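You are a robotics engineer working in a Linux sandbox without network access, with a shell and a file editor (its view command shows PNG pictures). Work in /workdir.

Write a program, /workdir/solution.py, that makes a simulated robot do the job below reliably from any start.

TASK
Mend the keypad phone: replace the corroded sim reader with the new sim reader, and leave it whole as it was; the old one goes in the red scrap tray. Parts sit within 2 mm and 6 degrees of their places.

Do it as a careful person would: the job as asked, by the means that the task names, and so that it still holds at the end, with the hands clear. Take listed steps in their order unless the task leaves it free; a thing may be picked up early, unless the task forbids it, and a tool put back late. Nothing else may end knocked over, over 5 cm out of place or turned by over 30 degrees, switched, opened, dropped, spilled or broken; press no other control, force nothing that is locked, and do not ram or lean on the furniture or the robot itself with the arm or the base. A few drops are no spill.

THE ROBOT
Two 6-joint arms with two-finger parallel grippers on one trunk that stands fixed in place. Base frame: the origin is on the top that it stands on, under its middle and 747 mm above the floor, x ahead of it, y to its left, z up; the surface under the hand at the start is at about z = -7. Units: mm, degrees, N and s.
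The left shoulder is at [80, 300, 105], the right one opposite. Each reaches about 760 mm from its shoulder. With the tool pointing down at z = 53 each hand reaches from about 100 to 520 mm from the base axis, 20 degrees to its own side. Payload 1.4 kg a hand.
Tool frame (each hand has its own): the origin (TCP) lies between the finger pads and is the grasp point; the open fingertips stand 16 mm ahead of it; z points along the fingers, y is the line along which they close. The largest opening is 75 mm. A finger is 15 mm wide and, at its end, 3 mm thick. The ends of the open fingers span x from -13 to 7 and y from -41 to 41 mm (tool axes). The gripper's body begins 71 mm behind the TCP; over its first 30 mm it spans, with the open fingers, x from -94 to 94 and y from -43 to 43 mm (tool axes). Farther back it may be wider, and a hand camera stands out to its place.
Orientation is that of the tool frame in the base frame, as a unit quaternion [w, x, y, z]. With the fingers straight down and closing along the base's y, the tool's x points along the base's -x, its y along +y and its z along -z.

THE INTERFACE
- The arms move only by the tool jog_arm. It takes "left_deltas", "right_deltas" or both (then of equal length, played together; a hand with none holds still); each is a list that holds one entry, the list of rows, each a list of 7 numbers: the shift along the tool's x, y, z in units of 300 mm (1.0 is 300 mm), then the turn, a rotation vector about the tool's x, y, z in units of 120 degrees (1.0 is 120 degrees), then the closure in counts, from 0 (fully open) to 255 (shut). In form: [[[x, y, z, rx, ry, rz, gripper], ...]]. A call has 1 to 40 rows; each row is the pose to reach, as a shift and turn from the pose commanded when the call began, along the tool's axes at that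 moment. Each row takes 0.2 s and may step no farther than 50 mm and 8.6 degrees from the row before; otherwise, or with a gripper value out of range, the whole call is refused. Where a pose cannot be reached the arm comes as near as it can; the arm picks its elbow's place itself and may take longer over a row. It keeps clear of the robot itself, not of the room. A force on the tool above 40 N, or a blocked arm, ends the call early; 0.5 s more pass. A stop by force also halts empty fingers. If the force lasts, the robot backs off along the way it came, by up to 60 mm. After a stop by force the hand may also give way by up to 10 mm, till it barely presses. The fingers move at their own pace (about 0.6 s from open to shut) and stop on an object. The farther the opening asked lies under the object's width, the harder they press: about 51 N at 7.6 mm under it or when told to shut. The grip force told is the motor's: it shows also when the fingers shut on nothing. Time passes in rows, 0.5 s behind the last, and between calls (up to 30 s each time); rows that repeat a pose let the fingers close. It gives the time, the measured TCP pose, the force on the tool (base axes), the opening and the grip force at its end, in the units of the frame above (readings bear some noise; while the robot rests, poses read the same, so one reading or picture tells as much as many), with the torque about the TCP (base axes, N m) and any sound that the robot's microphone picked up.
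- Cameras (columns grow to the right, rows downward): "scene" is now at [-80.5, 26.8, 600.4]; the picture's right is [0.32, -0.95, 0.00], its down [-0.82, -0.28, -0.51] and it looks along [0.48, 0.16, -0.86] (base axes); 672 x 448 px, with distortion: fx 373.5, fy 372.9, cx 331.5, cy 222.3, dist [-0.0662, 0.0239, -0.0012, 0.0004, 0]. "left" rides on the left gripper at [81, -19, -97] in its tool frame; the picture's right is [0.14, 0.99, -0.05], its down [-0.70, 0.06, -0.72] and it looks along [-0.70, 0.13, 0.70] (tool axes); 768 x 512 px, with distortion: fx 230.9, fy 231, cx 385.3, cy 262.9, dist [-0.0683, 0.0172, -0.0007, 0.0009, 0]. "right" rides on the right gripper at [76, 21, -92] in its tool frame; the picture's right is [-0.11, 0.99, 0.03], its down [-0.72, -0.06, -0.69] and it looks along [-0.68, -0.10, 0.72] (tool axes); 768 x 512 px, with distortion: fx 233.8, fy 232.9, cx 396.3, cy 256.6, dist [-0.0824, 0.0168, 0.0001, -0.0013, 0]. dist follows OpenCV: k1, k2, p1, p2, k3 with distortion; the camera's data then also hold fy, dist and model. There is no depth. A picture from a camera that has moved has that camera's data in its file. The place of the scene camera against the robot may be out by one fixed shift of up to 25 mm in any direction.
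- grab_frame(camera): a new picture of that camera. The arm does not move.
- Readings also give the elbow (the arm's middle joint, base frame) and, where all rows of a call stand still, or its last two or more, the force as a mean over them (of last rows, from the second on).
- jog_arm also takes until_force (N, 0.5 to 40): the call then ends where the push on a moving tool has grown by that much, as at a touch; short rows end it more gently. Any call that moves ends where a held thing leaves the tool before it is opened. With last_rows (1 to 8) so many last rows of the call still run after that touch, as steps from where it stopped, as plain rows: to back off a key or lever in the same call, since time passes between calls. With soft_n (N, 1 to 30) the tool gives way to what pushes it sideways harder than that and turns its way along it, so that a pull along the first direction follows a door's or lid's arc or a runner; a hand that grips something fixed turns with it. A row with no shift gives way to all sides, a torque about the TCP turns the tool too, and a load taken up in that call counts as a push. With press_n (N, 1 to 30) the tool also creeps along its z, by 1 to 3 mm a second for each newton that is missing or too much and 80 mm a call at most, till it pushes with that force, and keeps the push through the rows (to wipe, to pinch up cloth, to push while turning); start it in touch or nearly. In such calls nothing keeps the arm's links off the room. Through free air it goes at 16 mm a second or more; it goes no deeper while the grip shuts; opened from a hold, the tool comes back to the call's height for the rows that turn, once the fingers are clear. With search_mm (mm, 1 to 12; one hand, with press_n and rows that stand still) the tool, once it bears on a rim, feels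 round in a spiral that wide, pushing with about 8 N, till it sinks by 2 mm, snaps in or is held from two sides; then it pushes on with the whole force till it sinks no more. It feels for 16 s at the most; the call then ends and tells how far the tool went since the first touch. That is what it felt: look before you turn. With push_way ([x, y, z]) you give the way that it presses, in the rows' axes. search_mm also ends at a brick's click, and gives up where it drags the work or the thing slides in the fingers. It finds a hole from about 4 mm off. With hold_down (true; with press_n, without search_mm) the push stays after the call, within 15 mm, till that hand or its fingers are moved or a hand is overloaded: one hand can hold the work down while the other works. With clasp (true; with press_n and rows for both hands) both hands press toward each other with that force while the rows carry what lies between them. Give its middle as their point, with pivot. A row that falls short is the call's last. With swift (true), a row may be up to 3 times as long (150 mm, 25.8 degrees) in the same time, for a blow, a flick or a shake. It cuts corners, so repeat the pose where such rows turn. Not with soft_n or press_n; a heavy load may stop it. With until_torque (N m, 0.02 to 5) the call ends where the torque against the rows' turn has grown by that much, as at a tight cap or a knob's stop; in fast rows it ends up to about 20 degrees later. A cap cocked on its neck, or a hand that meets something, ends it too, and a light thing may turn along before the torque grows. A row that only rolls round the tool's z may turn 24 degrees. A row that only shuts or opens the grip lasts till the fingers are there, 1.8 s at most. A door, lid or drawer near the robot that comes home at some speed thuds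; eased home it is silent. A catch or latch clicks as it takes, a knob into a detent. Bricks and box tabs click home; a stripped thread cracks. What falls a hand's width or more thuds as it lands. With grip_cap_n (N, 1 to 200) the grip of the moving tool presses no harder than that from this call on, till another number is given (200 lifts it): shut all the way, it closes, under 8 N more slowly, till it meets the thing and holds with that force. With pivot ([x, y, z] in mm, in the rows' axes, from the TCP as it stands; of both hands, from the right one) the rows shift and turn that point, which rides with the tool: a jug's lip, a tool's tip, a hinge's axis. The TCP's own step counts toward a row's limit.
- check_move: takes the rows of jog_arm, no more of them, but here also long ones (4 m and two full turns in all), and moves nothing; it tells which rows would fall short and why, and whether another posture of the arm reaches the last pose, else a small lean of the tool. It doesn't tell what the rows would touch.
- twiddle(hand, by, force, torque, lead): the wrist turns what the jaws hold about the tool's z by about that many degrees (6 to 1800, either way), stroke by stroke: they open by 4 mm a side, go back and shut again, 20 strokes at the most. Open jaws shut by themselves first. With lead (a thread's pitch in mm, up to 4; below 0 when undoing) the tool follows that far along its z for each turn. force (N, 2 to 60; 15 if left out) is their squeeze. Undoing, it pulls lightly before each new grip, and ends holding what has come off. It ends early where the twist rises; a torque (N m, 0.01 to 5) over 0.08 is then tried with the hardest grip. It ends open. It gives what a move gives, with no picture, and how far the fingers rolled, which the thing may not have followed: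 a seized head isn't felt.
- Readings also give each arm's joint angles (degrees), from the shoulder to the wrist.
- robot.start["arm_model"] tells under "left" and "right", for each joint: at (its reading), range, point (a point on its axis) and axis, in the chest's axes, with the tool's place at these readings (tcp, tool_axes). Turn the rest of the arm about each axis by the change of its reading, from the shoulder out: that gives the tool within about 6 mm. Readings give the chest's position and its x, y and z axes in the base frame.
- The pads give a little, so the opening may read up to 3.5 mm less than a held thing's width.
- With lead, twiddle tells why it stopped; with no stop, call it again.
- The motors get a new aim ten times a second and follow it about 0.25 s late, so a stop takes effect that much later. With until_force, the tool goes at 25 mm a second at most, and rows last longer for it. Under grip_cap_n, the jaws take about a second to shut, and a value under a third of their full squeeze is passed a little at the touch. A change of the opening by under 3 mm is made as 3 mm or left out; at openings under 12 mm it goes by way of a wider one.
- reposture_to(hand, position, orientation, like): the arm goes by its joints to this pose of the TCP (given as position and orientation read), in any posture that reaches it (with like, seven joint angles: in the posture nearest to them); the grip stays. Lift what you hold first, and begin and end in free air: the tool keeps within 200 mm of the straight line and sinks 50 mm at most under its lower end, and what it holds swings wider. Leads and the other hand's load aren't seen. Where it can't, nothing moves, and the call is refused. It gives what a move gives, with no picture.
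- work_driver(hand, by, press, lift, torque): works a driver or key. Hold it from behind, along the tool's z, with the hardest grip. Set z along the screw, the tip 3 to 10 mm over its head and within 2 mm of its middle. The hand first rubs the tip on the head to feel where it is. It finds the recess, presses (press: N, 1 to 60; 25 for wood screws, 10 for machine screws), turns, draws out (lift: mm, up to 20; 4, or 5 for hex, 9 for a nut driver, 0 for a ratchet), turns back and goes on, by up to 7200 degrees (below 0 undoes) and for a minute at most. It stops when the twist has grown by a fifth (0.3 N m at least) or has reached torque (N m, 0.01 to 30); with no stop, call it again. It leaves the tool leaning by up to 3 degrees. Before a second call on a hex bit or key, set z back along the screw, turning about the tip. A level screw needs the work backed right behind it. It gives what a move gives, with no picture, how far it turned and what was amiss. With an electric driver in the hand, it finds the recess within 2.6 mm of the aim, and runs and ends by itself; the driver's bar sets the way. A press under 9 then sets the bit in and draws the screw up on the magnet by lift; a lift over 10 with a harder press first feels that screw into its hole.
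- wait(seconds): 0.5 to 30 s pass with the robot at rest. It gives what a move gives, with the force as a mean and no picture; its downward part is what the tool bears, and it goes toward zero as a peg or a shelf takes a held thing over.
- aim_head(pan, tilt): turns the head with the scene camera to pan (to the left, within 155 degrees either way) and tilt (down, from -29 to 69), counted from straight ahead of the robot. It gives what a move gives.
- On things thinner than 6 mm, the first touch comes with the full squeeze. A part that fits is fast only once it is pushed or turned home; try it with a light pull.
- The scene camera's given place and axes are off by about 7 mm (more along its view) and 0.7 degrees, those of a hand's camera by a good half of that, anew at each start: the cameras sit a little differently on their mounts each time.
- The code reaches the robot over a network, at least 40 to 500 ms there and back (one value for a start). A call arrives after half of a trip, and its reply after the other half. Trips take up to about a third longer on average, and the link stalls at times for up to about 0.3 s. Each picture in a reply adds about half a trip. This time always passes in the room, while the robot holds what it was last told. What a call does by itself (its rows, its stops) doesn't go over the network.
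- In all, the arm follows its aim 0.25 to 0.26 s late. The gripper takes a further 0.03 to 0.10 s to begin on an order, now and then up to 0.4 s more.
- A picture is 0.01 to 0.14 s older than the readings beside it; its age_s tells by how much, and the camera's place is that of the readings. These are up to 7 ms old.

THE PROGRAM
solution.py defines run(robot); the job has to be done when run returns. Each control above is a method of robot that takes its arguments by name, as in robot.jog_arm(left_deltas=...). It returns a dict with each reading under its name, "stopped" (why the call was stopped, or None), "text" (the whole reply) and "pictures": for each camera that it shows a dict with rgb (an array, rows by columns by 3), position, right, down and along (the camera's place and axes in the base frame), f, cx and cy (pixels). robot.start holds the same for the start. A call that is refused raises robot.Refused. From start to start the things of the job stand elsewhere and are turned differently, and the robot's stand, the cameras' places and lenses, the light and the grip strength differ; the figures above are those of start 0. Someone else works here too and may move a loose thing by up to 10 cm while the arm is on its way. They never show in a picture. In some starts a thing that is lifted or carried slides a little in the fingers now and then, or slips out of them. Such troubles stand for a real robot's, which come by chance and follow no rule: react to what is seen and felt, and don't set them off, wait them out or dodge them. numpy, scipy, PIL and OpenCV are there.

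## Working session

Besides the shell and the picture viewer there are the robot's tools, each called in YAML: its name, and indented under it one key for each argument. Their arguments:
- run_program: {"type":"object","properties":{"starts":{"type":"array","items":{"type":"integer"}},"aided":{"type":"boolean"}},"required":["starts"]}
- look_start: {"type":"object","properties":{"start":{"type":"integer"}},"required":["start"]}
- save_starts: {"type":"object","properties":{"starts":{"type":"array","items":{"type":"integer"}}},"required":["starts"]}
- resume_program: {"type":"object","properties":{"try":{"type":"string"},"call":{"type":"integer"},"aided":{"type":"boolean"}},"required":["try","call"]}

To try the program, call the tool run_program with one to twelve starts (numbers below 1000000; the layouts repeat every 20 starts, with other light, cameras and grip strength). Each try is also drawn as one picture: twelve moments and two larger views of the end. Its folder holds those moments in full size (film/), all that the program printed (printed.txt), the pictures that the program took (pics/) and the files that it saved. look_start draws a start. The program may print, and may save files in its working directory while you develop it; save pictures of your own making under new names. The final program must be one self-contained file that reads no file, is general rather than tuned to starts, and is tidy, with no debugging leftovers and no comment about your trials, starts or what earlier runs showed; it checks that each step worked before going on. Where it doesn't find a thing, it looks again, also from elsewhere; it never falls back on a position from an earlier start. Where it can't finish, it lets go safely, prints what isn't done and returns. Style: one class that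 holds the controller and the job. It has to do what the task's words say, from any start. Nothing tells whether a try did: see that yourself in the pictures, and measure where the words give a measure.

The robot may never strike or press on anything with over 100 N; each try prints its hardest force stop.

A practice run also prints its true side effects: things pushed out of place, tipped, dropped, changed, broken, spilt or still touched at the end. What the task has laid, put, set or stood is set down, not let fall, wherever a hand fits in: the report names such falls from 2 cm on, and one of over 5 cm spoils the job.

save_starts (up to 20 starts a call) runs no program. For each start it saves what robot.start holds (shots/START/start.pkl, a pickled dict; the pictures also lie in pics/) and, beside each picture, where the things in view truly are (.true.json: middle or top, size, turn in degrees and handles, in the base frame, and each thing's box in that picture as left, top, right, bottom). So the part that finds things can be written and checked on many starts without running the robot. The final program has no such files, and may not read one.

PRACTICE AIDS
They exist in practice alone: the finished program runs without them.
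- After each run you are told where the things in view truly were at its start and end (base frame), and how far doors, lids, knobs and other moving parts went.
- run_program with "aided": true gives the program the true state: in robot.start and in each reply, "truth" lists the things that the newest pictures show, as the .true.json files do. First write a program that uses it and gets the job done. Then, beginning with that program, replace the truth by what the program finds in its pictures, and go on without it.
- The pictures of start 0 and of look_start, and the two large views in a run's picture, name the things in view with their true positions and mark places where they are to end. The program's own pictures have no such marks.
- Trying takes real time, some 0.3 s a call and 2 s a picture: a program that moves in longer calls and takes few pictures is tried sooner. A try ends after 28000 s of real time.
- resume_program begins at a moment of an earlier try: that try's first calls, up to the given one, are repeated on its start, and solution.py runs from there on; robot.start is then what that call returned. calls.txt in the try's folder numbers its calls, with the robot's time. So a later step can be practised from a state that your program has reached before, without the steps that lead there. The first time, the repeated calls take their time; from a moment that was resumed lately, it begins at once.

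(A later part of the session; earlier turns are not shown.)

View /workdir/v/scenes0.png

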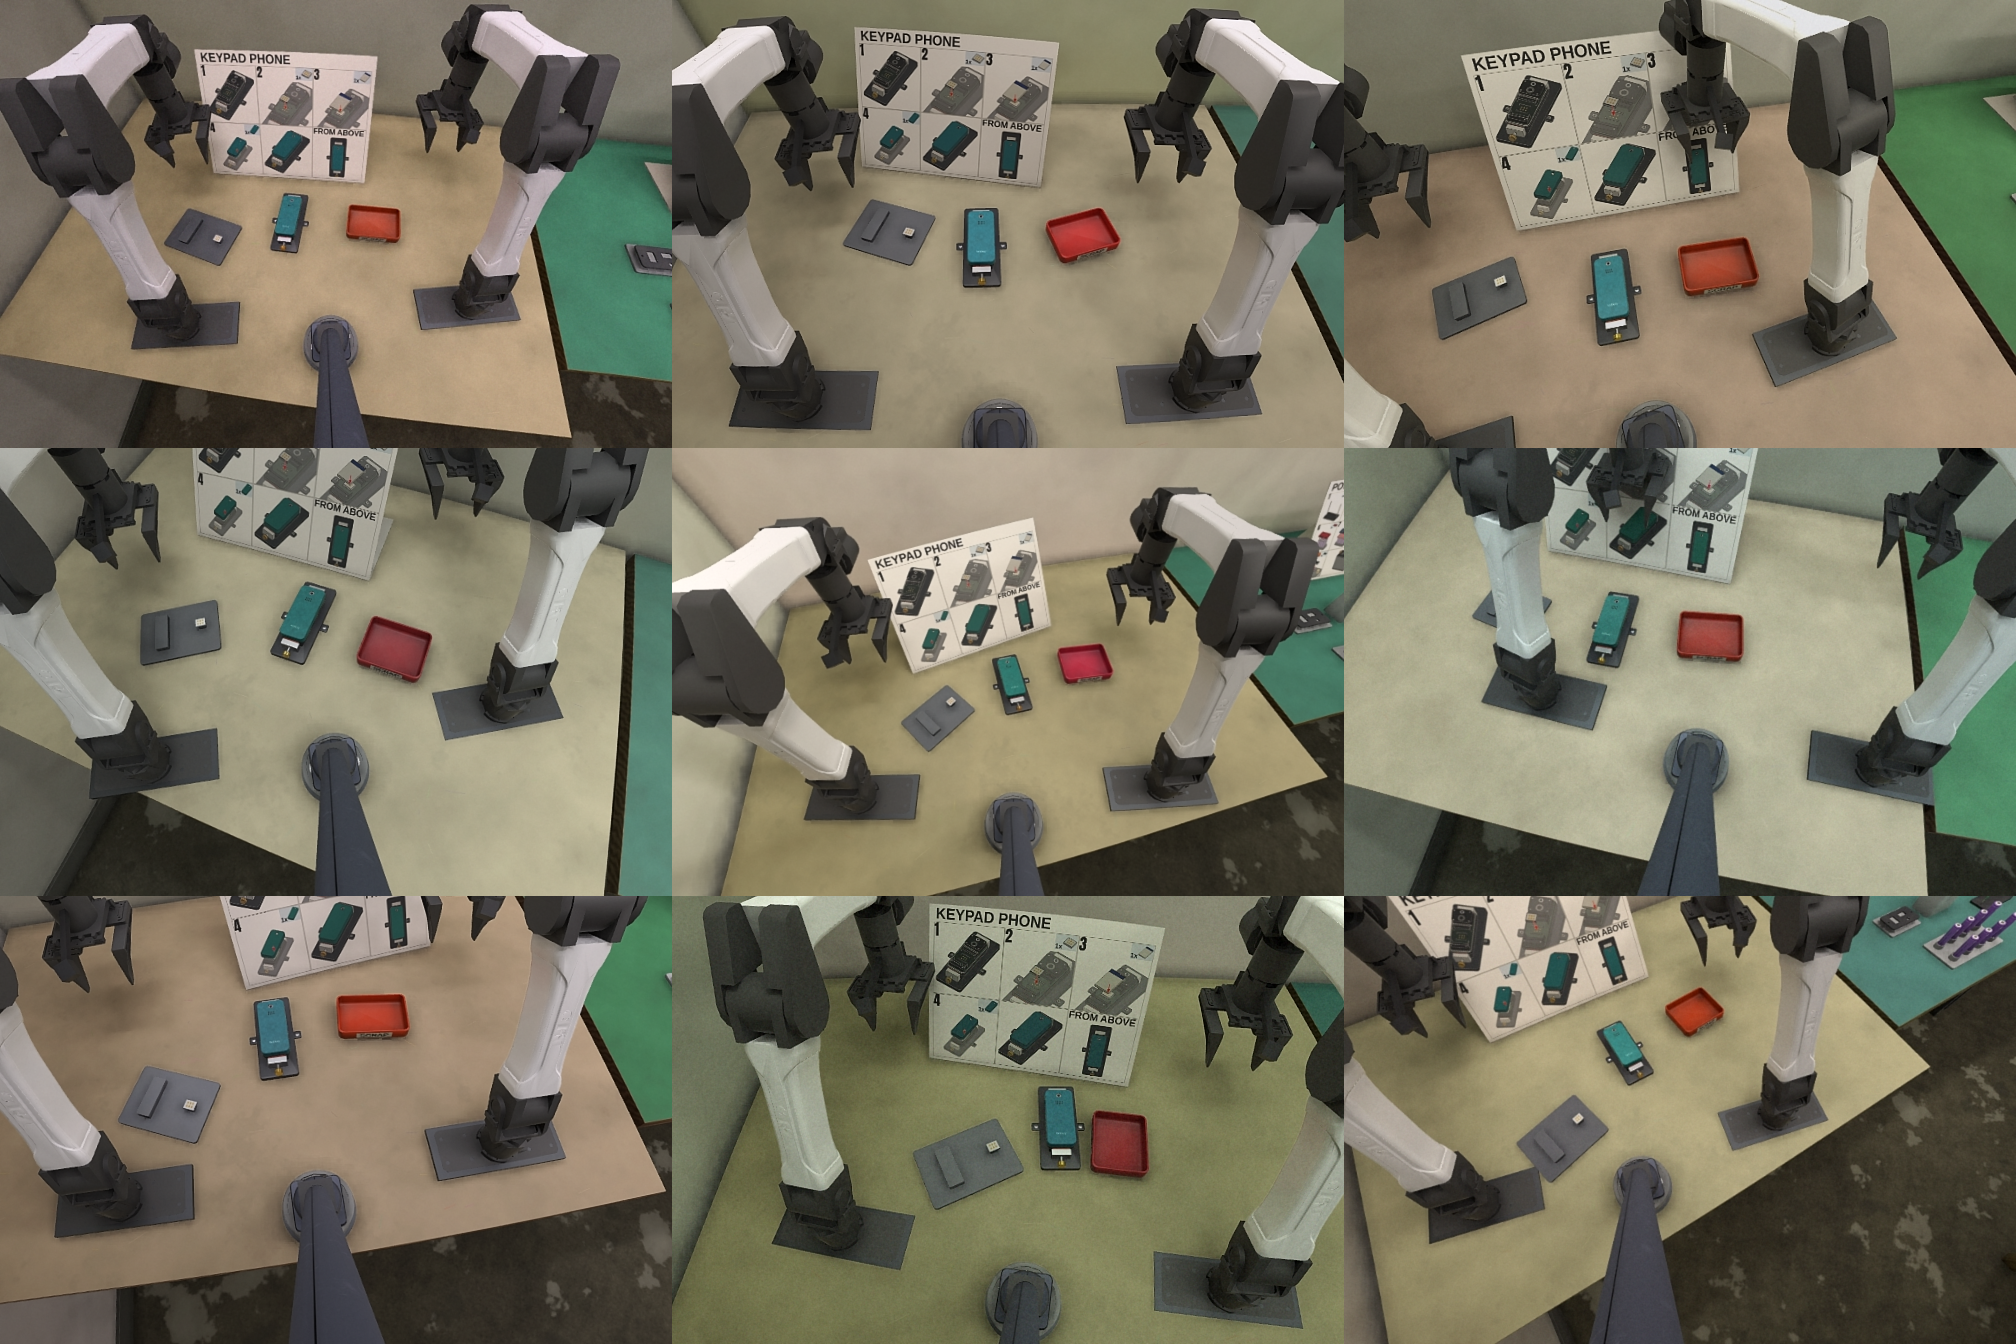

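View /workdir/v/scenes1.png

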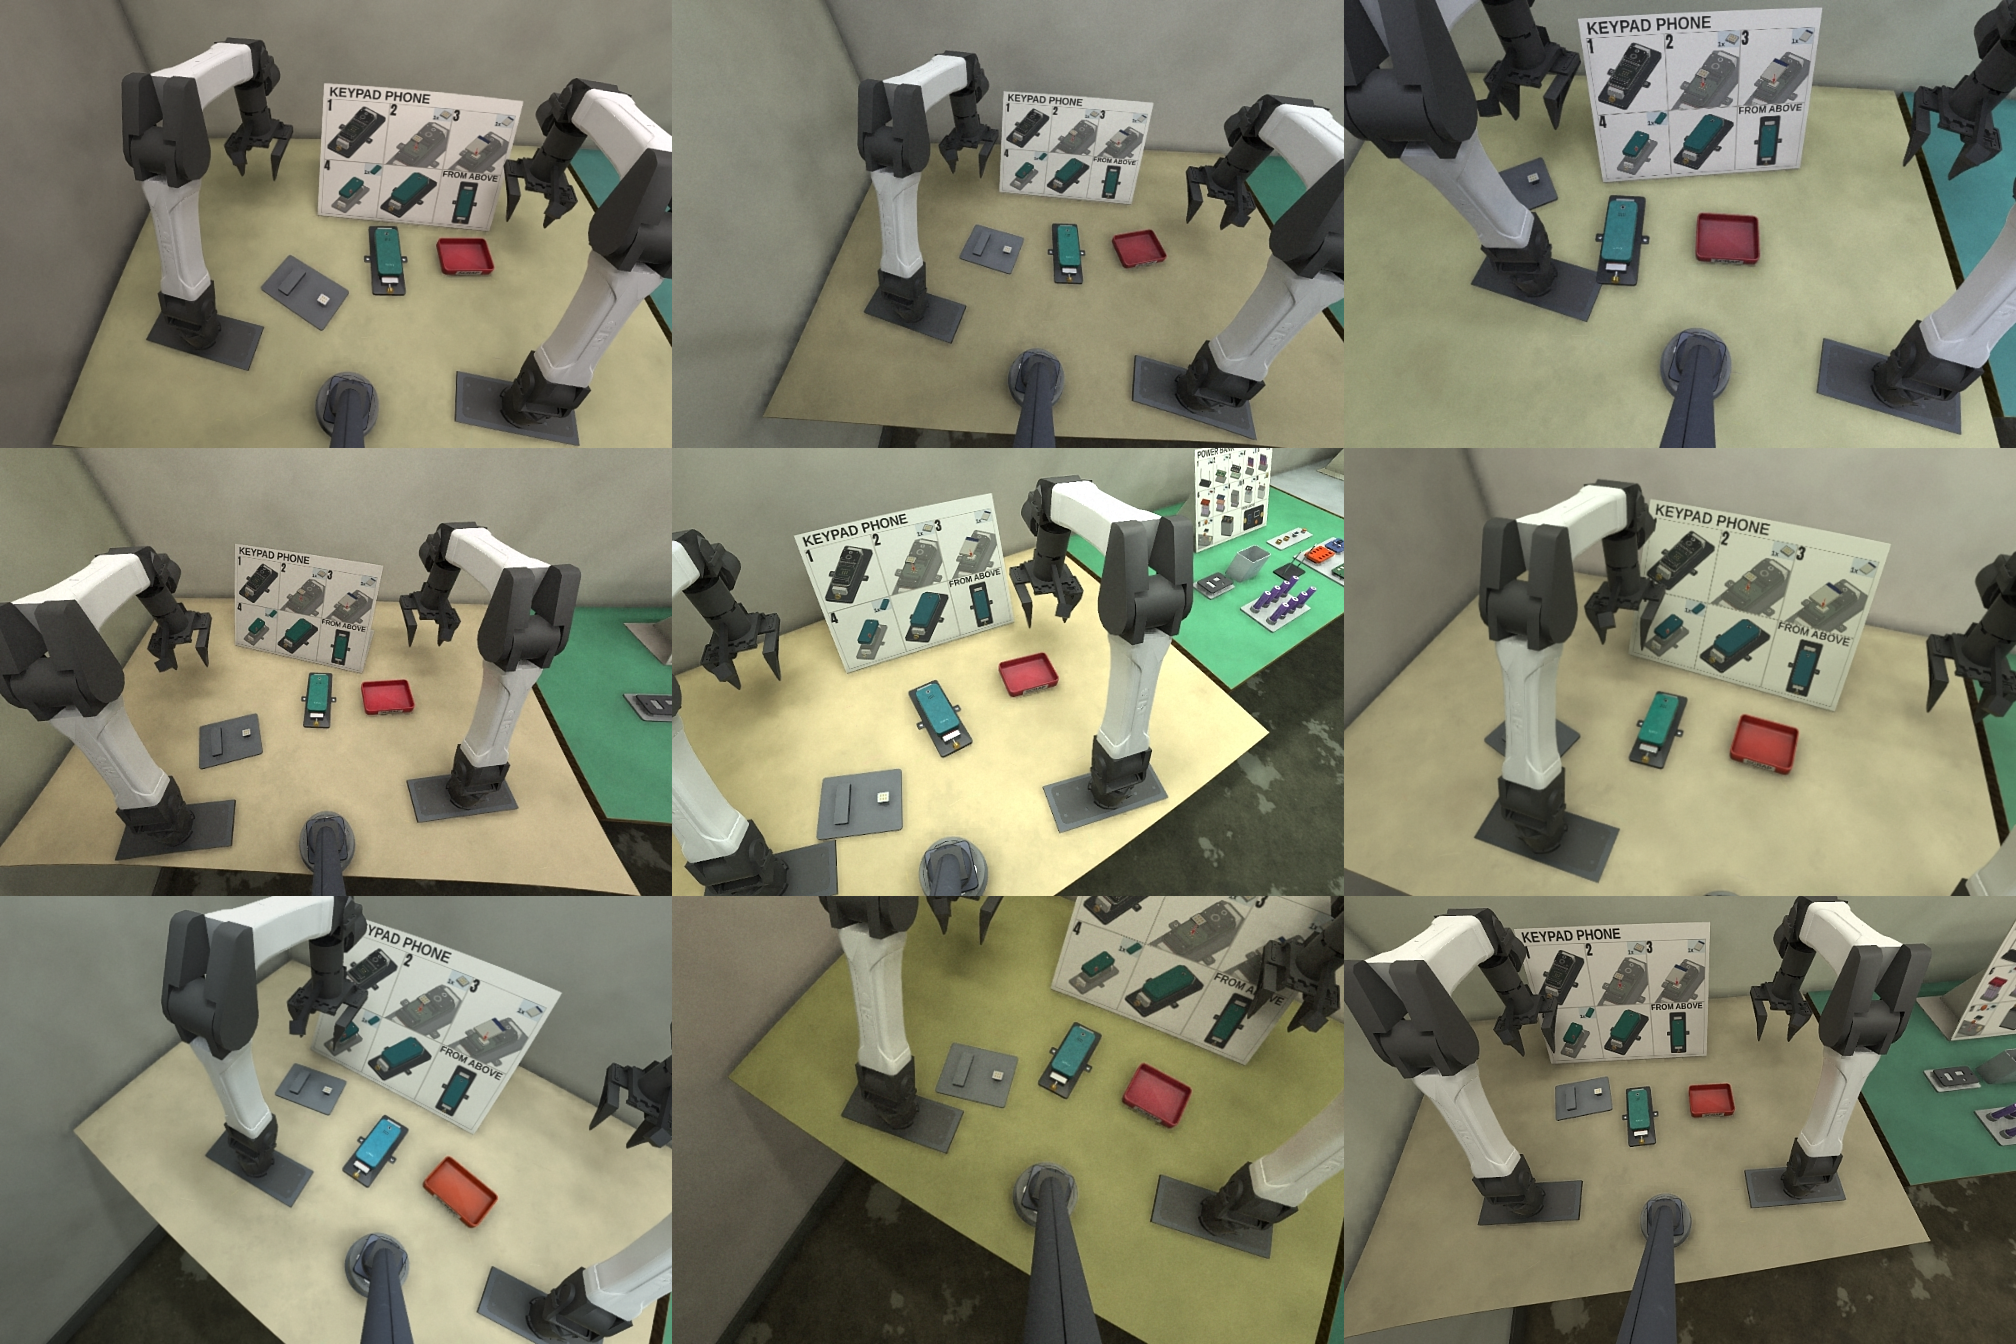

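```bash
cd /workdir && mkdir -p dev && cat > dev/base.py <<'EOF'
import numpy as np, cv2, pickle
from scipy.spatial.transform import Rotation as Rot

def down(yaw, pitch=0.0):
    """tool down; yaw = heading of the tool's -x; pitch>0 leans fingers forward"""
    return (Rot.from_euler('z', yaw, degrees=True) * Rot.from_euler('y', 180 - pitch, degrees=True)).as_matrix()

class Dev:
    def __init__(s, robot):
        s.r = robot; s.last = robot.start; s.log = []; s.truth = {}
        s.grip = {h: float(np.clip((75 - robot.start[h + '_gripper_width']) / 75 * 255, 0, 255)) for h in ('left', 'right')}
        for h in s.grip:
            if robot.start[h + '_grasp_force'] > 3: s.grip[h] = 255
        s.note(robot.start, 'start')
    def note(s, rep, tag):
        if 'left_position' in rep: s.last = rep
        for t in rep.get('truth', []) or []: s.truth[t['name']] = t
        s.log.append((tag, rep)); return rep
    def save(s):
        pickle.dump(s.log, open('log.pkl', 'wb'))
    def pose(s, h):
        q = s.last[h + '_orientation']
        return np.array(s.last[h + '_position'], float), Rot.from_quat([q[1], q[2], q[3], q[0]]).as_matrix()
    def rel(s, h, d, rv=(0, 0, 0), grip=None, step=30, hold=0, tag='mv', **kw):
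        """d, rv in base axes"""
        p, R = s.pose(h)
        d = R.T @ np.array(d, float); rv = R.T @ np.array(rv, float)
        if grip is not None: s.grip[h] = grip
        n = int(max(1, np.ceil(np.linalg.norm(d) / step), np.ceil(np.linalg.norm(rv) / 7)))
        rows = [[*(d * k / n / 300), *(rv * k / n / 120), s.grip[h]] for k in range(1, n + 1)]
        rows += [rows[-1]] * hold
        rows = [[float(x) for x in r] for r in rows]
        rep = s.r.jog_arm(**{h + '_deltas': [rows]}, **kw)
        s.note(rep, tag)
        print(tag, 't', rep['time_s'], rep[h + '_position'], 'F', rep[h + '_ft_force'], 'w', rep[h + '_gripper_width'], rep[h + '_grasp_force'], rep['stopped'], rep.get('sound'))
        return rep
    def goto(s, h, p, R, **kw):
        p0, R0 = s.pose(h)
        return s.rel(h, np.array(p) - p0, Rot.from_matrix(R @ R0.T).as_rotvec(degrees=True), **kw)
    def pic(s, cam, tag):
        return s.note(s.r.grab_frame(camera=cam), tag)
EOF
cat > dev/e1.py <<'EOF'
def run(robot):
    d = Dev(robot)
    try:
        print(robot.start['truth'])
        c = d.truth['teal back cover']; P = np.array(c['centre']); yaw = c['yaw'] + 90
        u = np.array([np.cos(np.radians(yaw)), np.sin(np.radians(yaw)), 0])
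        print(robot.check_move(left_deltas=[[[0,0,0,0,0,0,0]]])['text'])
        print(robot.check_move(left_deltas=[[[-1,0,0,0,0,0,0]]])['text'])
        rep = d.goto('left', P + [0, 0, 100], down(yaw), hold=2)
        print(rep['text'], list(rep['pictures']), list(rep))
        rep = d.pic('left', 'hi'); print(rep['text'], list(rep))
        d.goto('left', P + [0, 0, 60], down(yaw), hold=2); d.pic('left', 'mid')
        d.goto('left', P + [0, 0, 35], down(yaw), hold=2); d.pic('left', 'lo')
        d.goto('left', P + u * 50 + [0, 0, 35], down(yaw), hold=2); d.pic('left', 'lo2')
        d.pic('scene', 'sc')
        d.goto('left', P + u * 90 + [0, -90, 130], down(yaw, 25), hold=2); d.pic('left', 'leaf')
        c = d.truth['new sim reader']; P = np.array(c['centre']); yaw = c['yaw'] + 90
        d.goto('left', P + [0, 0, 100], down(yaw), hold=2)
        d.goto('left', P + [0, 0, 50], down(yaw), hold=2); d.pic('left', 'sp')
        d.rel('left', [0, 0, 0], grip=128, hold=3); d.pic('left', 'g128')
        d.rel('left', [0, 0, 0], grip=190, hold=3); d.pic('left', 'g190')
        d.rel('left', [0, 0, 0], grip=255, hold=3); d.pic('left', 'g255')
    finally:
        d.save()
EOF
cat dev/base.py dev/e1.py > solution.py
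```

```text
(no output)
```

run_program:
  starts: [0]
  aided: true

```text
start 0: the program ran to its end; ended at 20 s after 22 calls; force stops 0; side effects: none; picture: runs/003_start0/film.png
truly, at the start (base frame, mm): new sim reader middle [251.0, 226.0, 10.0], turned -65.0 degrees; teal back cover middle [303.0, 101.0, 26.0], turned -83.0 degrees; scrap top [335.0, -83.0, -3.0], turned -83.0 degrees; spares rest middle [231.0, 267.0, 0.0], turned -65.0 degrees; red scrap tray middle [335.0, -83.0, 5.0], turned -83.0 degrees; leaflet middle [589.0, 5.0, 136.0], turned -82.0 degrees
truly, at the end (base frame, mm): new sim reader middle [251.0, 226.0, 10.0], turned -65.0 degrees; teal back cover middle [303.0, 101.0, 26.0], turned -83.0 degrees; scrap top [335.0, -83.0, -3.0], turned -83.0 degrees; spares rest middle [231.0, 267.0, 0.0], turned -65.0 degrees; red scrap tray middle [335.0, -83.0, 5.0], turned -83.0 degrees; leaflet middle [589.0, 5.0, 136.0], turned -82.0 degrees
_z': [-7.0, 17.0]}, {'name': 'leaflet', 'centre': [589.0, 5.0, 136.0], 'size': [455.0, 209.0, 287.0], 'yaw': -82.0, 'tilt': 0, 'foot_top_z': [-7.0, 280.0]}]
every row is in reach
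left hand would fall short: row 1 (row 1: joint 4 at its end (1 is at the shoulder); short by 259.0 mm and 0.0 degrees; no clear posture reaches the last pose from here)
mv t 3.0 [302.4, 100.8, 123.0] F [3.6, -1.1, 0.5] w 75.0 0.0 None None
time_s: 3.0
left_position: [302.4, 100.8, 123.0]
left_orientation: [-0.01, -0.057, 0.998, 0.001]
left_ft_force: [3.6, -1.1, 0.5]
left_mean force: [3.25, -1.64, 0.83]
left_wrist_torque: [-0.01, 0.02, 0.0]
left_gripper_width: 75.0
left_grasp_force: 0.0
left_joint angles: [33.9, 17.1, 0.0, 85.5, 78.4, 89.5, 40.4]
left_elbow: [141.0, 246.1, 357.0]
right_position: [397.4, -294.0, 124.3]
right_orientation: [-0.005, 0.002, 1.0, 0.007]
right_ft_force: [0.7, -0.2, 0.2]
right_mean force: [-0.04, 0.16, -0.22]
right_wrist_torque: [0.0, 0.01, 0.02]
right_gripper_width: 75.0
right_grasp_force: 0.1
right_joint angles: [0.5, 25.3, 0.0, 73.8, 81.5, 89.2, 0.7]
right_elbow: [193.0, -299.0, 343.9]
left joints allow a turn about the tool's z of: [170.0, -70.0]
chest position: [0.2, 0.1, 104.9]
chest axes: [[1.0, 0.0, 0.0], [0.0, 1.0, 0.0], [0.0, 0.0, 1.0]]
head pan, tilt: [18.6, 59.6] [] ['stopped', 'text', 'time_s', 'left_position', 'left_orientation', 'left_ft_force', 'left_mean force', 'left_wrist_torque', 'left_gripper_width', 'left_grasp_force', 'left_joint angles', 'left_elbow', 'right_position', 'right_orientation', 'right_ft_force', 'right_mean force', 'right_wrist_torque', 'right_gripper_width', 'right_grasp_force', 'right_joint angles', 'right_elbow', "left joints allow a turn about the tool's z of", 'chest position', 'chest axes', 'head pan, tilt', 'truth', 'pictures']
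taken ['stopped', 'text', 'taken', 'truth', 'pictures']
mv t 4.6 [305.0, 100.8, 87.4] F [4.7, -2.9, 1.8] w 75.0 0.1 None None
mv t 6.0 [304.0, 101.1, 63.7] F [3.9, -1.5, 1.0] w 75.0 0.1 None None
mv t 7.6 [348.3, 107.2, 61.2] F [-6.3, 3.1, -2.1] w 75.0 0.0 None None
mv t 10.0 [393.6, 22.0, 155.3] F [-5.5, 6.3, -4.7] w 75.0 0.0 None None
mv t 13.0 [256.5, 223.2, 112.8] F [3.8, -3.8, 1.5] w 75.0 0.1 None None
mv t 14.5 [247.0, 228.2, 64.0] F [0.4, -2.3, 3.1] w 75.0 0.1 None None
mv t 16.3 [247.5, 228.4, 64.1] F [-0.3, -1.8, 2.0] w 37.0 0.0 None None
mv t 18.1 [247.4, 228.4, 63.6] F [-0.8, -0.8, 1.5] w 19.0 0.1 None None
mv t 19.9 [246.9, 228.4, 63.0] F [-0.6, -1.4, 1.2] w 0.0 39.5 None None
```

```bash
cd /workdir && ls -R runs/003_start0 | head -70; cat runs/003_start0/calls.txt | cut -c1-200; cat > dev/mont.py <<'EOF'
import sys,cv2,numpy as np
def mont(ims,cols,out,scale=1.0,labels=None):
    ims=[cv2.imread(i) if isinstance(i,str) else i for i in ims]
    if scale!=1: ims=[cv2.resize(i,None,fx=scale,fy=scale,interpolation=cv2.INTER_CUBIC if scale>1 else cv2.INTER_AREA) for i in ims]
    h=max(i.shape[0] for i in ims);w=max(i.shape[1] for i in ims)
    rows=(len(ims)+cols-1)//cols
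    M=np.zeros((rows*h,cols*w,3),np.uint8)
    for k,i in enumerate(ims):
        if i.ndim==2:i=cv2.cvtColor(i,cv2.COLOR_GRAY2BGR)
        M[k//cols*h:k//cols*h+i.shape[0],k%cols*w:k%cols*w+i.shape[1]]=i
        if labels: cv2.putText(M,str(labels[k]),(k%cols*w+3,k//cols*h+14),0,0.45,(0,255,255),1)
    cv2.imwrite(out,M)
if __name__=='__main__':
    mont(sys.argv[4:],int(sys.argv[2]),sys.argv[1],float(sys.argv[3]))
EOF
python3 dev/mont.py v/a.png 2 1 $(ls runs/003_start0/pics/*left.png | sed -n 2,7p)
```

```text
runs/003_start0:
calls.txt
film
film.png
log.pkl
pics
printed.txt
solution.py

runs/003_start0/film:
00_0s.png
01_0s.png
02_6s.png
03_6s.png
04_8s.png
05_8s.png
06_13s.png
07_13s.png
08_18s.png
09_18s.png
10_20s.png
11_20s.png

runs/003_start0/pics:
000_left.json
000_left.png
000_right.json
000_right.png
000_scene.json
000_scene.png
004_left.json
004_left.png
006_left.json
006_left.png
009_left.json
009_left.png
011_left.json
011_left.png
012_scene.json
012_scene.png
014_left.json
014_left.png
018_left.json
018_left.png
020_left.json
020_left.png
023_left.json
023_left.png
025_left.json
025_left.png
1 0.1 s check_move
2 0.2 s check_move
3 3.0 s jog_arm
4 3.1 s grab_frame
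5 4.6 s jog_arm
6 4.7 s grab_frame
7 6.0 s jog_arm
8 6.1 s grab_frame
9 7.6 s jog_arm
10 7.7 s grab_frame
11 7.9 s grab_frame
12 10.0 s jog_arm
13 10.1 s grab_frame
14 13.0 s jog_arm
15 14.5 s jog_arm
16 14.6 s grab_frame
17 16.3 s jog_arm
18 16.4 s grab_frame
19 18.1 s jog_arm
20 18.2 s grab_frame
21 19.9 s jog_arm
22 20.1 s grab_frame
```

View /workdir/v/a.png

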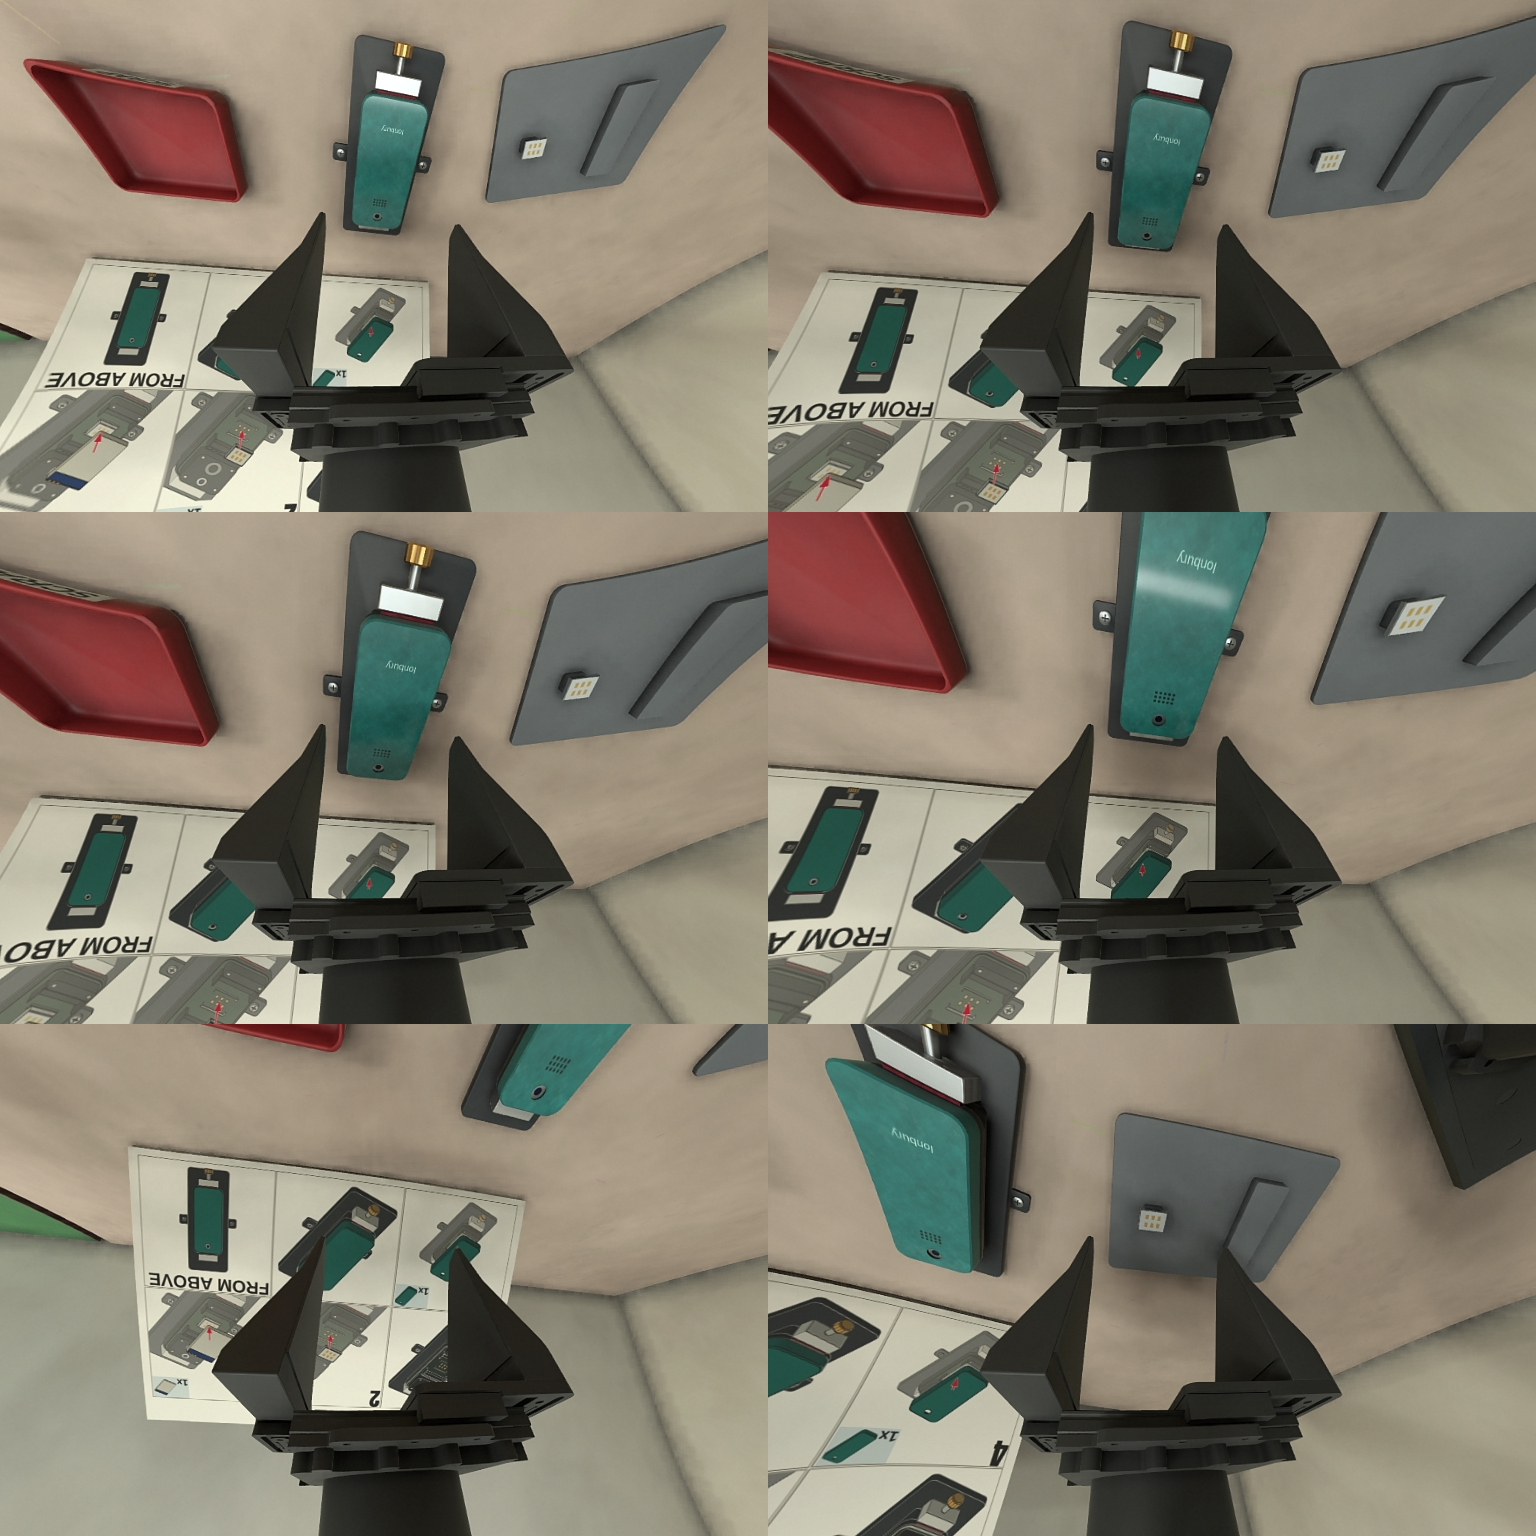

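```bash
cd /workdir && python3 -c "
import cv2,sys
sys.path.insert(0,'dev')
from mont import mont
P='runs/003_start0/pics/'
a=cv2.imread(P+'004_left.png')[372:512,0:310][::-1,::-1]
b=cv2.imread('shots/0/pics/000_left.png')[342:512,0:310][::-1,::-1]
e=cv2.imread('shots/0/pics/000_right.png')[342:512,458:768][::-1,::-1]
c=[cv2.imread(P+f'0{k}_left.png')[170:340,240:550] for k in (20,23,25)]
mont([a,b,e]+c,2,'v/a.png',3)
"
```

```text
(no output)
```

View /workdir/v/a.png

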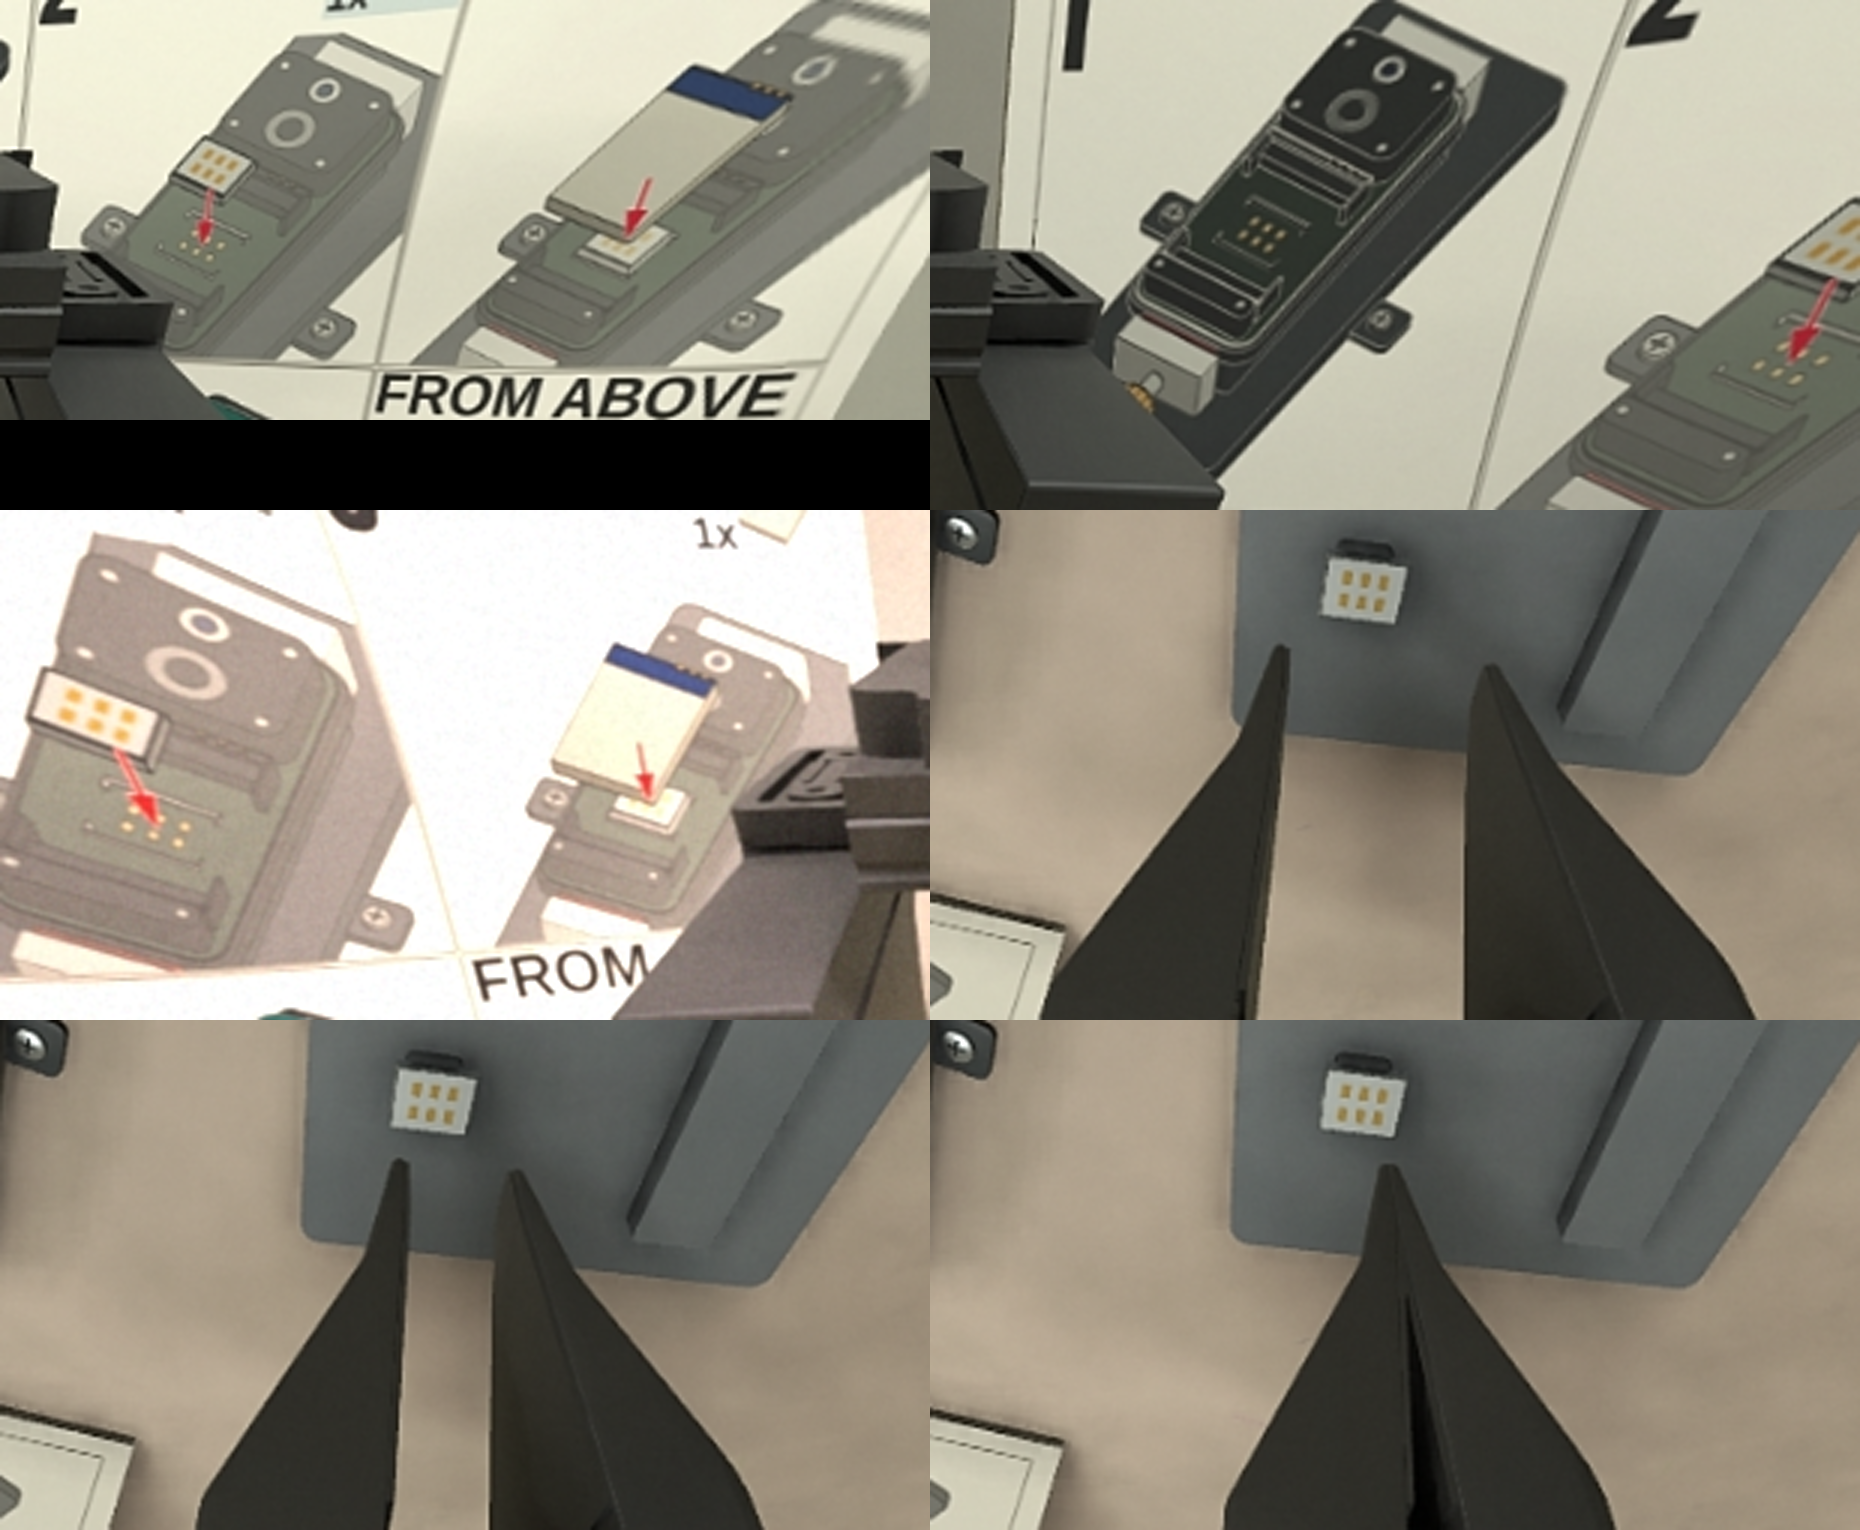

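```bash
cd /workdir && cat > dev/kin.py <<'EOF'
import numpy as np, pickle
from scipy.spatial.transform import Rotation as Rot
IDX=[0,1,3,4,5,6]
def T(R=np.eye(3),p=(0,0,0)):
    M=np.eye(4);M[:3,:3]=R;M[:3,3]=p;return M
def toolT(rep,h):
    q=rep[h+'_orientation'];return T(Rot.from_quat([q[1],q[2],q[3],q[0]]).as_matrix(),rep[h+'_position'])
def camT(p):
    return T(Rot.from_matrix(np.array([p['right'],p['down'],p['along']]).T).as_matrix(),p['position'])
class Arm:
    def __init__(s,start,h):
        m=start['arm_model'][h];c=np.array([0,0,105.])
        s.at=np.array(m['at'])[IDX];s.rng=np.array(m['range'])[IDX]
        s.pt=np.array(m['point'])[IDX]+c;s.ax=np.array(m['axis'])[IDX];s.ax/=np.linalg.norm(s.ax,axis=1)[:,None]
        s.T0=T(Rot.from_matrix(np.array(m['tool_axes']).T).as_matrix(),np.array(m['tcp'])+c)
    def fk(s,q,jac=False):
        M=np.eye(4);A=[];P=[]
        for i in range(6):
            A.append(M[:3,:3]@s.ax[i]);P.append(M[:3,:3]@s.pt[i]+M[:3,3])
            R=Rot.from_rotvec(s.ax[i]*np.radians(q[i]-s.at[i])).as_matrix()
            M=M@T(R,s.pt[i]-R@s.pt[i])
        M=M@s.T0
        if not jac:return M
        A=np.array(A);P=np.array(P)
        return M,np.vstack([np.cross(A,M[:3,3]-P).T,A.T])
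    def ik(s,G,q=None):
        q=s.at.copy() if q is None else np.array(q,float)
        for _ in range(60):
            M,J=s.fk(q,True)
            e=np.r_[G[:3,3]-M[:3,3],200*Rot.from_matrix(G[:3,:3]@M[:3,:3].T).as_rotvec()];J=J*np.r_[1,1,1,200,200,200][:,None]
            if np.linalg.norm(e)<1e-3:break
            d=np.degrees(np.linalg.solve(J.T@J+25*np.eye(6),J.T@e));d*=min(1,15/abs(d).max())
            q=np.clip(q+d,s.rng[:,0],s.rng[:,1])
        return q,np.linalg.norm(e)
def down(yaw,pitch=0):
    return (Rot.from_euler('z',yaw,degrees=True)*Rot.from_euler('y',180-pitch,degrees=True)).as_matrix()
EOF
python3 -c "
import sys,json;sys.path.insert(0,'dev')
from kin import *
np.set_printoptions(precision=1,suppress=True,linewidth=200)
for s in range(20):
    if s==11:continue
    d=pickle.load(open(f'shots/{s}/start.pkl','rb'))
    o=[]
    for h in('left','right'):
        p=d['pictures'][h];X=np.linalg.inv(toolT(d,h))@camT(p)
        o+=[X[:3,3].round(),(X[:3,2]*100).round(),p['f']]
    print(s,*o,d['pictures']['scene']['f'])
for s in range(20):
    if s==11:continue
    d=pickle.load(open(f'shots/{s}/start.pkl','rb'))
    tr={t['name']:t for t in json.load(open(f'shots/{s}/pics/000_scene.true.json'))['things']}
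    L=Arm(d,'left');R=Arm(d,'right')
    c=tr['teal back cover'];t=tr['red scrap tray'];r=tr.get('new sim reader',tr['spares rest'])
    def f(A,c,z,yaw=None):
        q,e=A.ik(T(down(c['yaw']+90 if yaw is None else yaw),c['centre'][:2]+[z]));return q.round(),round(e)
    print(s,'Lphone',*f(L,c,35),f(L,c,120)[1],'Lnew',*f(L,r,25),f(L,r,80)[1],'Ltray',f(L,t,40,-50)[1],'Rphone',f(R,c,35)[1],f(R,c,90)[1],'Rtray',f(R,t,20,0)[1])
"
```

```text
0 [ 81. -19. -98.] [-70.  13.  70.] 230.9 [ 77.  21. -93.] [-68.  -9.  72.] 233.8 373.5
1 [ 76. -20. -95.] [-59.  19.  78.] 236.0 [ 81.  18. -95.] [-65. -12.  75.] 241.4 288.6
2 [ 82. -18. -93.] [-71.   8.  70.] 300.9 [ 78.  13. -94.] [-62. -10.  78.] 305.9 382.9
3 [ 83. -17. -97.] [-69.  15.  71.] 272.1 [ 79.  22. -97.] [-69. -19.  70.] 259.3 387.5
4 [ 80. -16. -92.] [-71.   9.  70.] 296.6 [ 79.  11. -95.] [-67. -19.  72.] 273.1 362.6
5 [ 77.  -9. -92.] [-66.  16.  74.] 244.8 [ 81.  11. -95.] [-59. -14.  80.] 284.1 303.3
6 [ 86. -10. -97.] [-66.  13.  74.] 427.3 [ 81.  16. -98.] [-62.  -8.  78.] 292.8 348.6
7 [ 80. -11. -97.] [-69.   8.  72.] 272.8 [ 85.  14. -95.] [-66. -18.  73.] 279.7 386.4
8 [ 77. -16. -97.] [-62.  16.  77.] 261.8 [ 79.  11. -95.] [-58. -10.  81.] 258.4 388.0
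9 [ 75. -18. -93.] [-69.  13.  71.] 267.4 [ 75.  16. -93.] [-61. -15.  78.] 273.0 307.0
10 [ 78. -15. -93.] [-68.  10.  73.] 260.8 [ 81.  21. -97.] [-69. -10.  72.] 273.9 310.5
12 [ 79. -10. -98.] [-61.  17.  78.] 287.1 [ 80.  17. -95.] [-68.  -7.  73.] 285.6 279.9
13 [ 82. -21. -94.] [-70.  11.  71.] 298.5 [ 84.  16. -97.] [-70.  -9.  71.] 301.0 366.5
14 [ 86. -10. -97.] [-62.   6.  78.] 271.5 [ 88.  12. -96.] [-66. -14.  74.] 261.3 275.2
15 [ 77. -18. -93.] [-63.  15.  76.] 259.8 [ 81.  14. -97.] [-70. -10.  71.] 271.4 340.6
16 [ 79. -19. -95.] [-69.  14.  71.] 291.4 [ 80.  13. -96.] [-62. -18.  76.] 267.3 393.6
17 [ 88. -14. -97.] [-61.   9.  78.] 277.6 [ 88.  14. -96.] [-66. -10.  74.] 262.6 319.1
18 [ 83. -15. -98.] [-67.  12.  74.] 259.6 [ 83.  19. -95.] [-69. -11.  72.] 276.9 339.3
19 [ 77. -19. -97.] [-62.   6.  78.] 253.6 [ 81.  16. -95.] [-59. -17.  79.] 292.3 269.4
0 Lphone [ 34.  19. 103.  58.  90.  41.] 0 0 Lnew [ 14.  -3. 131.  52.  90.  39.] 0 0 Ltray 41 Rphone 0 71 Rtray 0
1 Lphone [39. 22. 99. 59. 90. 28.] 0 0 Lnew [ 17.  -1. 129.  52.  90.  -8.] 0 0 Ltray 22 Rphone 0 0 Rtray 0
2 Lphone [41. 35. 80. 66. 90. 42.] 0 0 Lnew [24. 25. 97. 58. 90.  5.] 0 0 Ltray 56 Rphone 0 0 Rtray 0
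3 Lphone [53. 25. 95. 60. 90. 46.] 0 0 Lnew [ 19.  15. 111.  54.  90.  28.] 0 0 Ltray 50 Rphone 0 0 Rtray 0
4 Lphone [50. 32. 85. 64. 90. 20.] 0 0 Lnew [ 17.  11. 115.  53.  90.  20.] 0 0 Ltray 0 Rphone 0 0 Rtray 0
5 Lphone [45. 36. 77. 67. 90. 56.] 0 0 Lnew [ 30.   5. 123.  52.  90.  75.] 0 0 Ltray 83 Rphone 0 0 Rtray 0
6 Lphone [ 22.  -7. 132.  55.  90.  24.] 0 0 Lnew [-33.  -2. 130.  52.  90. -43.] 0 0 Ltray 0 Rphone 45 51 Rtray 0
7 Lphone [41. 32. 85. 64. 90. 41.] 0 0 Lnew [ 36.  -6. 134.  52.  90.  12.] 0 0 Ltray 41 Rphone 0 0 Rtray 0
8 Lphone [48. 36. 77. 66. 90. 57.] 0 0 Lnew [ 42.   7. 120.  52.  90.  77.] 0 0 Ltray 32 Rphone 0 0 Rtray 0
9 Lphone [49. 39. 72. 69. 90. 62.] 0 4 Lnew [ 52.  -2. 130.  52.  90.  80.] 0 0 Ltray 104 Rphone 0 0 Rtray 0
10 Lphone [47. 38. 74. 68. 90. 59.] 0 0 Lnew [ 55.   6. 121.  52.  90.  34.] 0 0 Ltray 82 Rphone 0 0 Rtray 0
12 Lphone [45. 33. 82. 65. 90. 59.] 0 0 Lnew [ 33.   9. 118.  53.  90.  31.] 0 0 Ltray 72 Rphone 0 0 Rtray 0
13 Lphone [ 33. -15. 139.  57.  90.  47.] 0 0 Lnew [-30.  -1. 129.  52.  90.  12.] 0 0 Ltray 0 Rphone 32 68 Rtray 0
14 Lphone [45. 44. 65. 72. 90. 36.] 0 35 Lnew [ 27.   3. 125.  52.  90.  36.] 0 0 Ltray 67 Rphone 0 0 Rtray 0
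15 Lphone [49. 37. 76. 67. 90. 63.] 0 0 Lnew [ 57.  -0. 128.  52.  90.  51.] 0 0 Ltray 114 Rphone 0 0 Rtray 0
16 Lphone [ 21.  11. 113.  56.  90.  22.] 0 0 Lnew [-27.  -7. 135.  52.  90. -44.] 0 0 Ltray 0 Rphone 42 57 Rtray 0
17 Lphone [ 47.   6. 119.  55.  90.  40.] 0 0 Lnew [  7.   4. 124.  52.  90.  12.] 0 0 Ltray 0 Rphone 0 0 Rtray 0
18 Lphone [47. 27. 92. 61. 90. 36.] 0 0 Lnew [ 41.  -6. 134.  52.  90.  46.] 0 0 Ltray 24 Rphone 0 0 Rtray 0
19 Lphone [ 44.  19. 102.  58.  90.  48.] 0 0 Lnew [ 22.  20. 104.  56.  90.  31.] 0 0 Ltray 37 Rphone 0 0 Rtray 0
```

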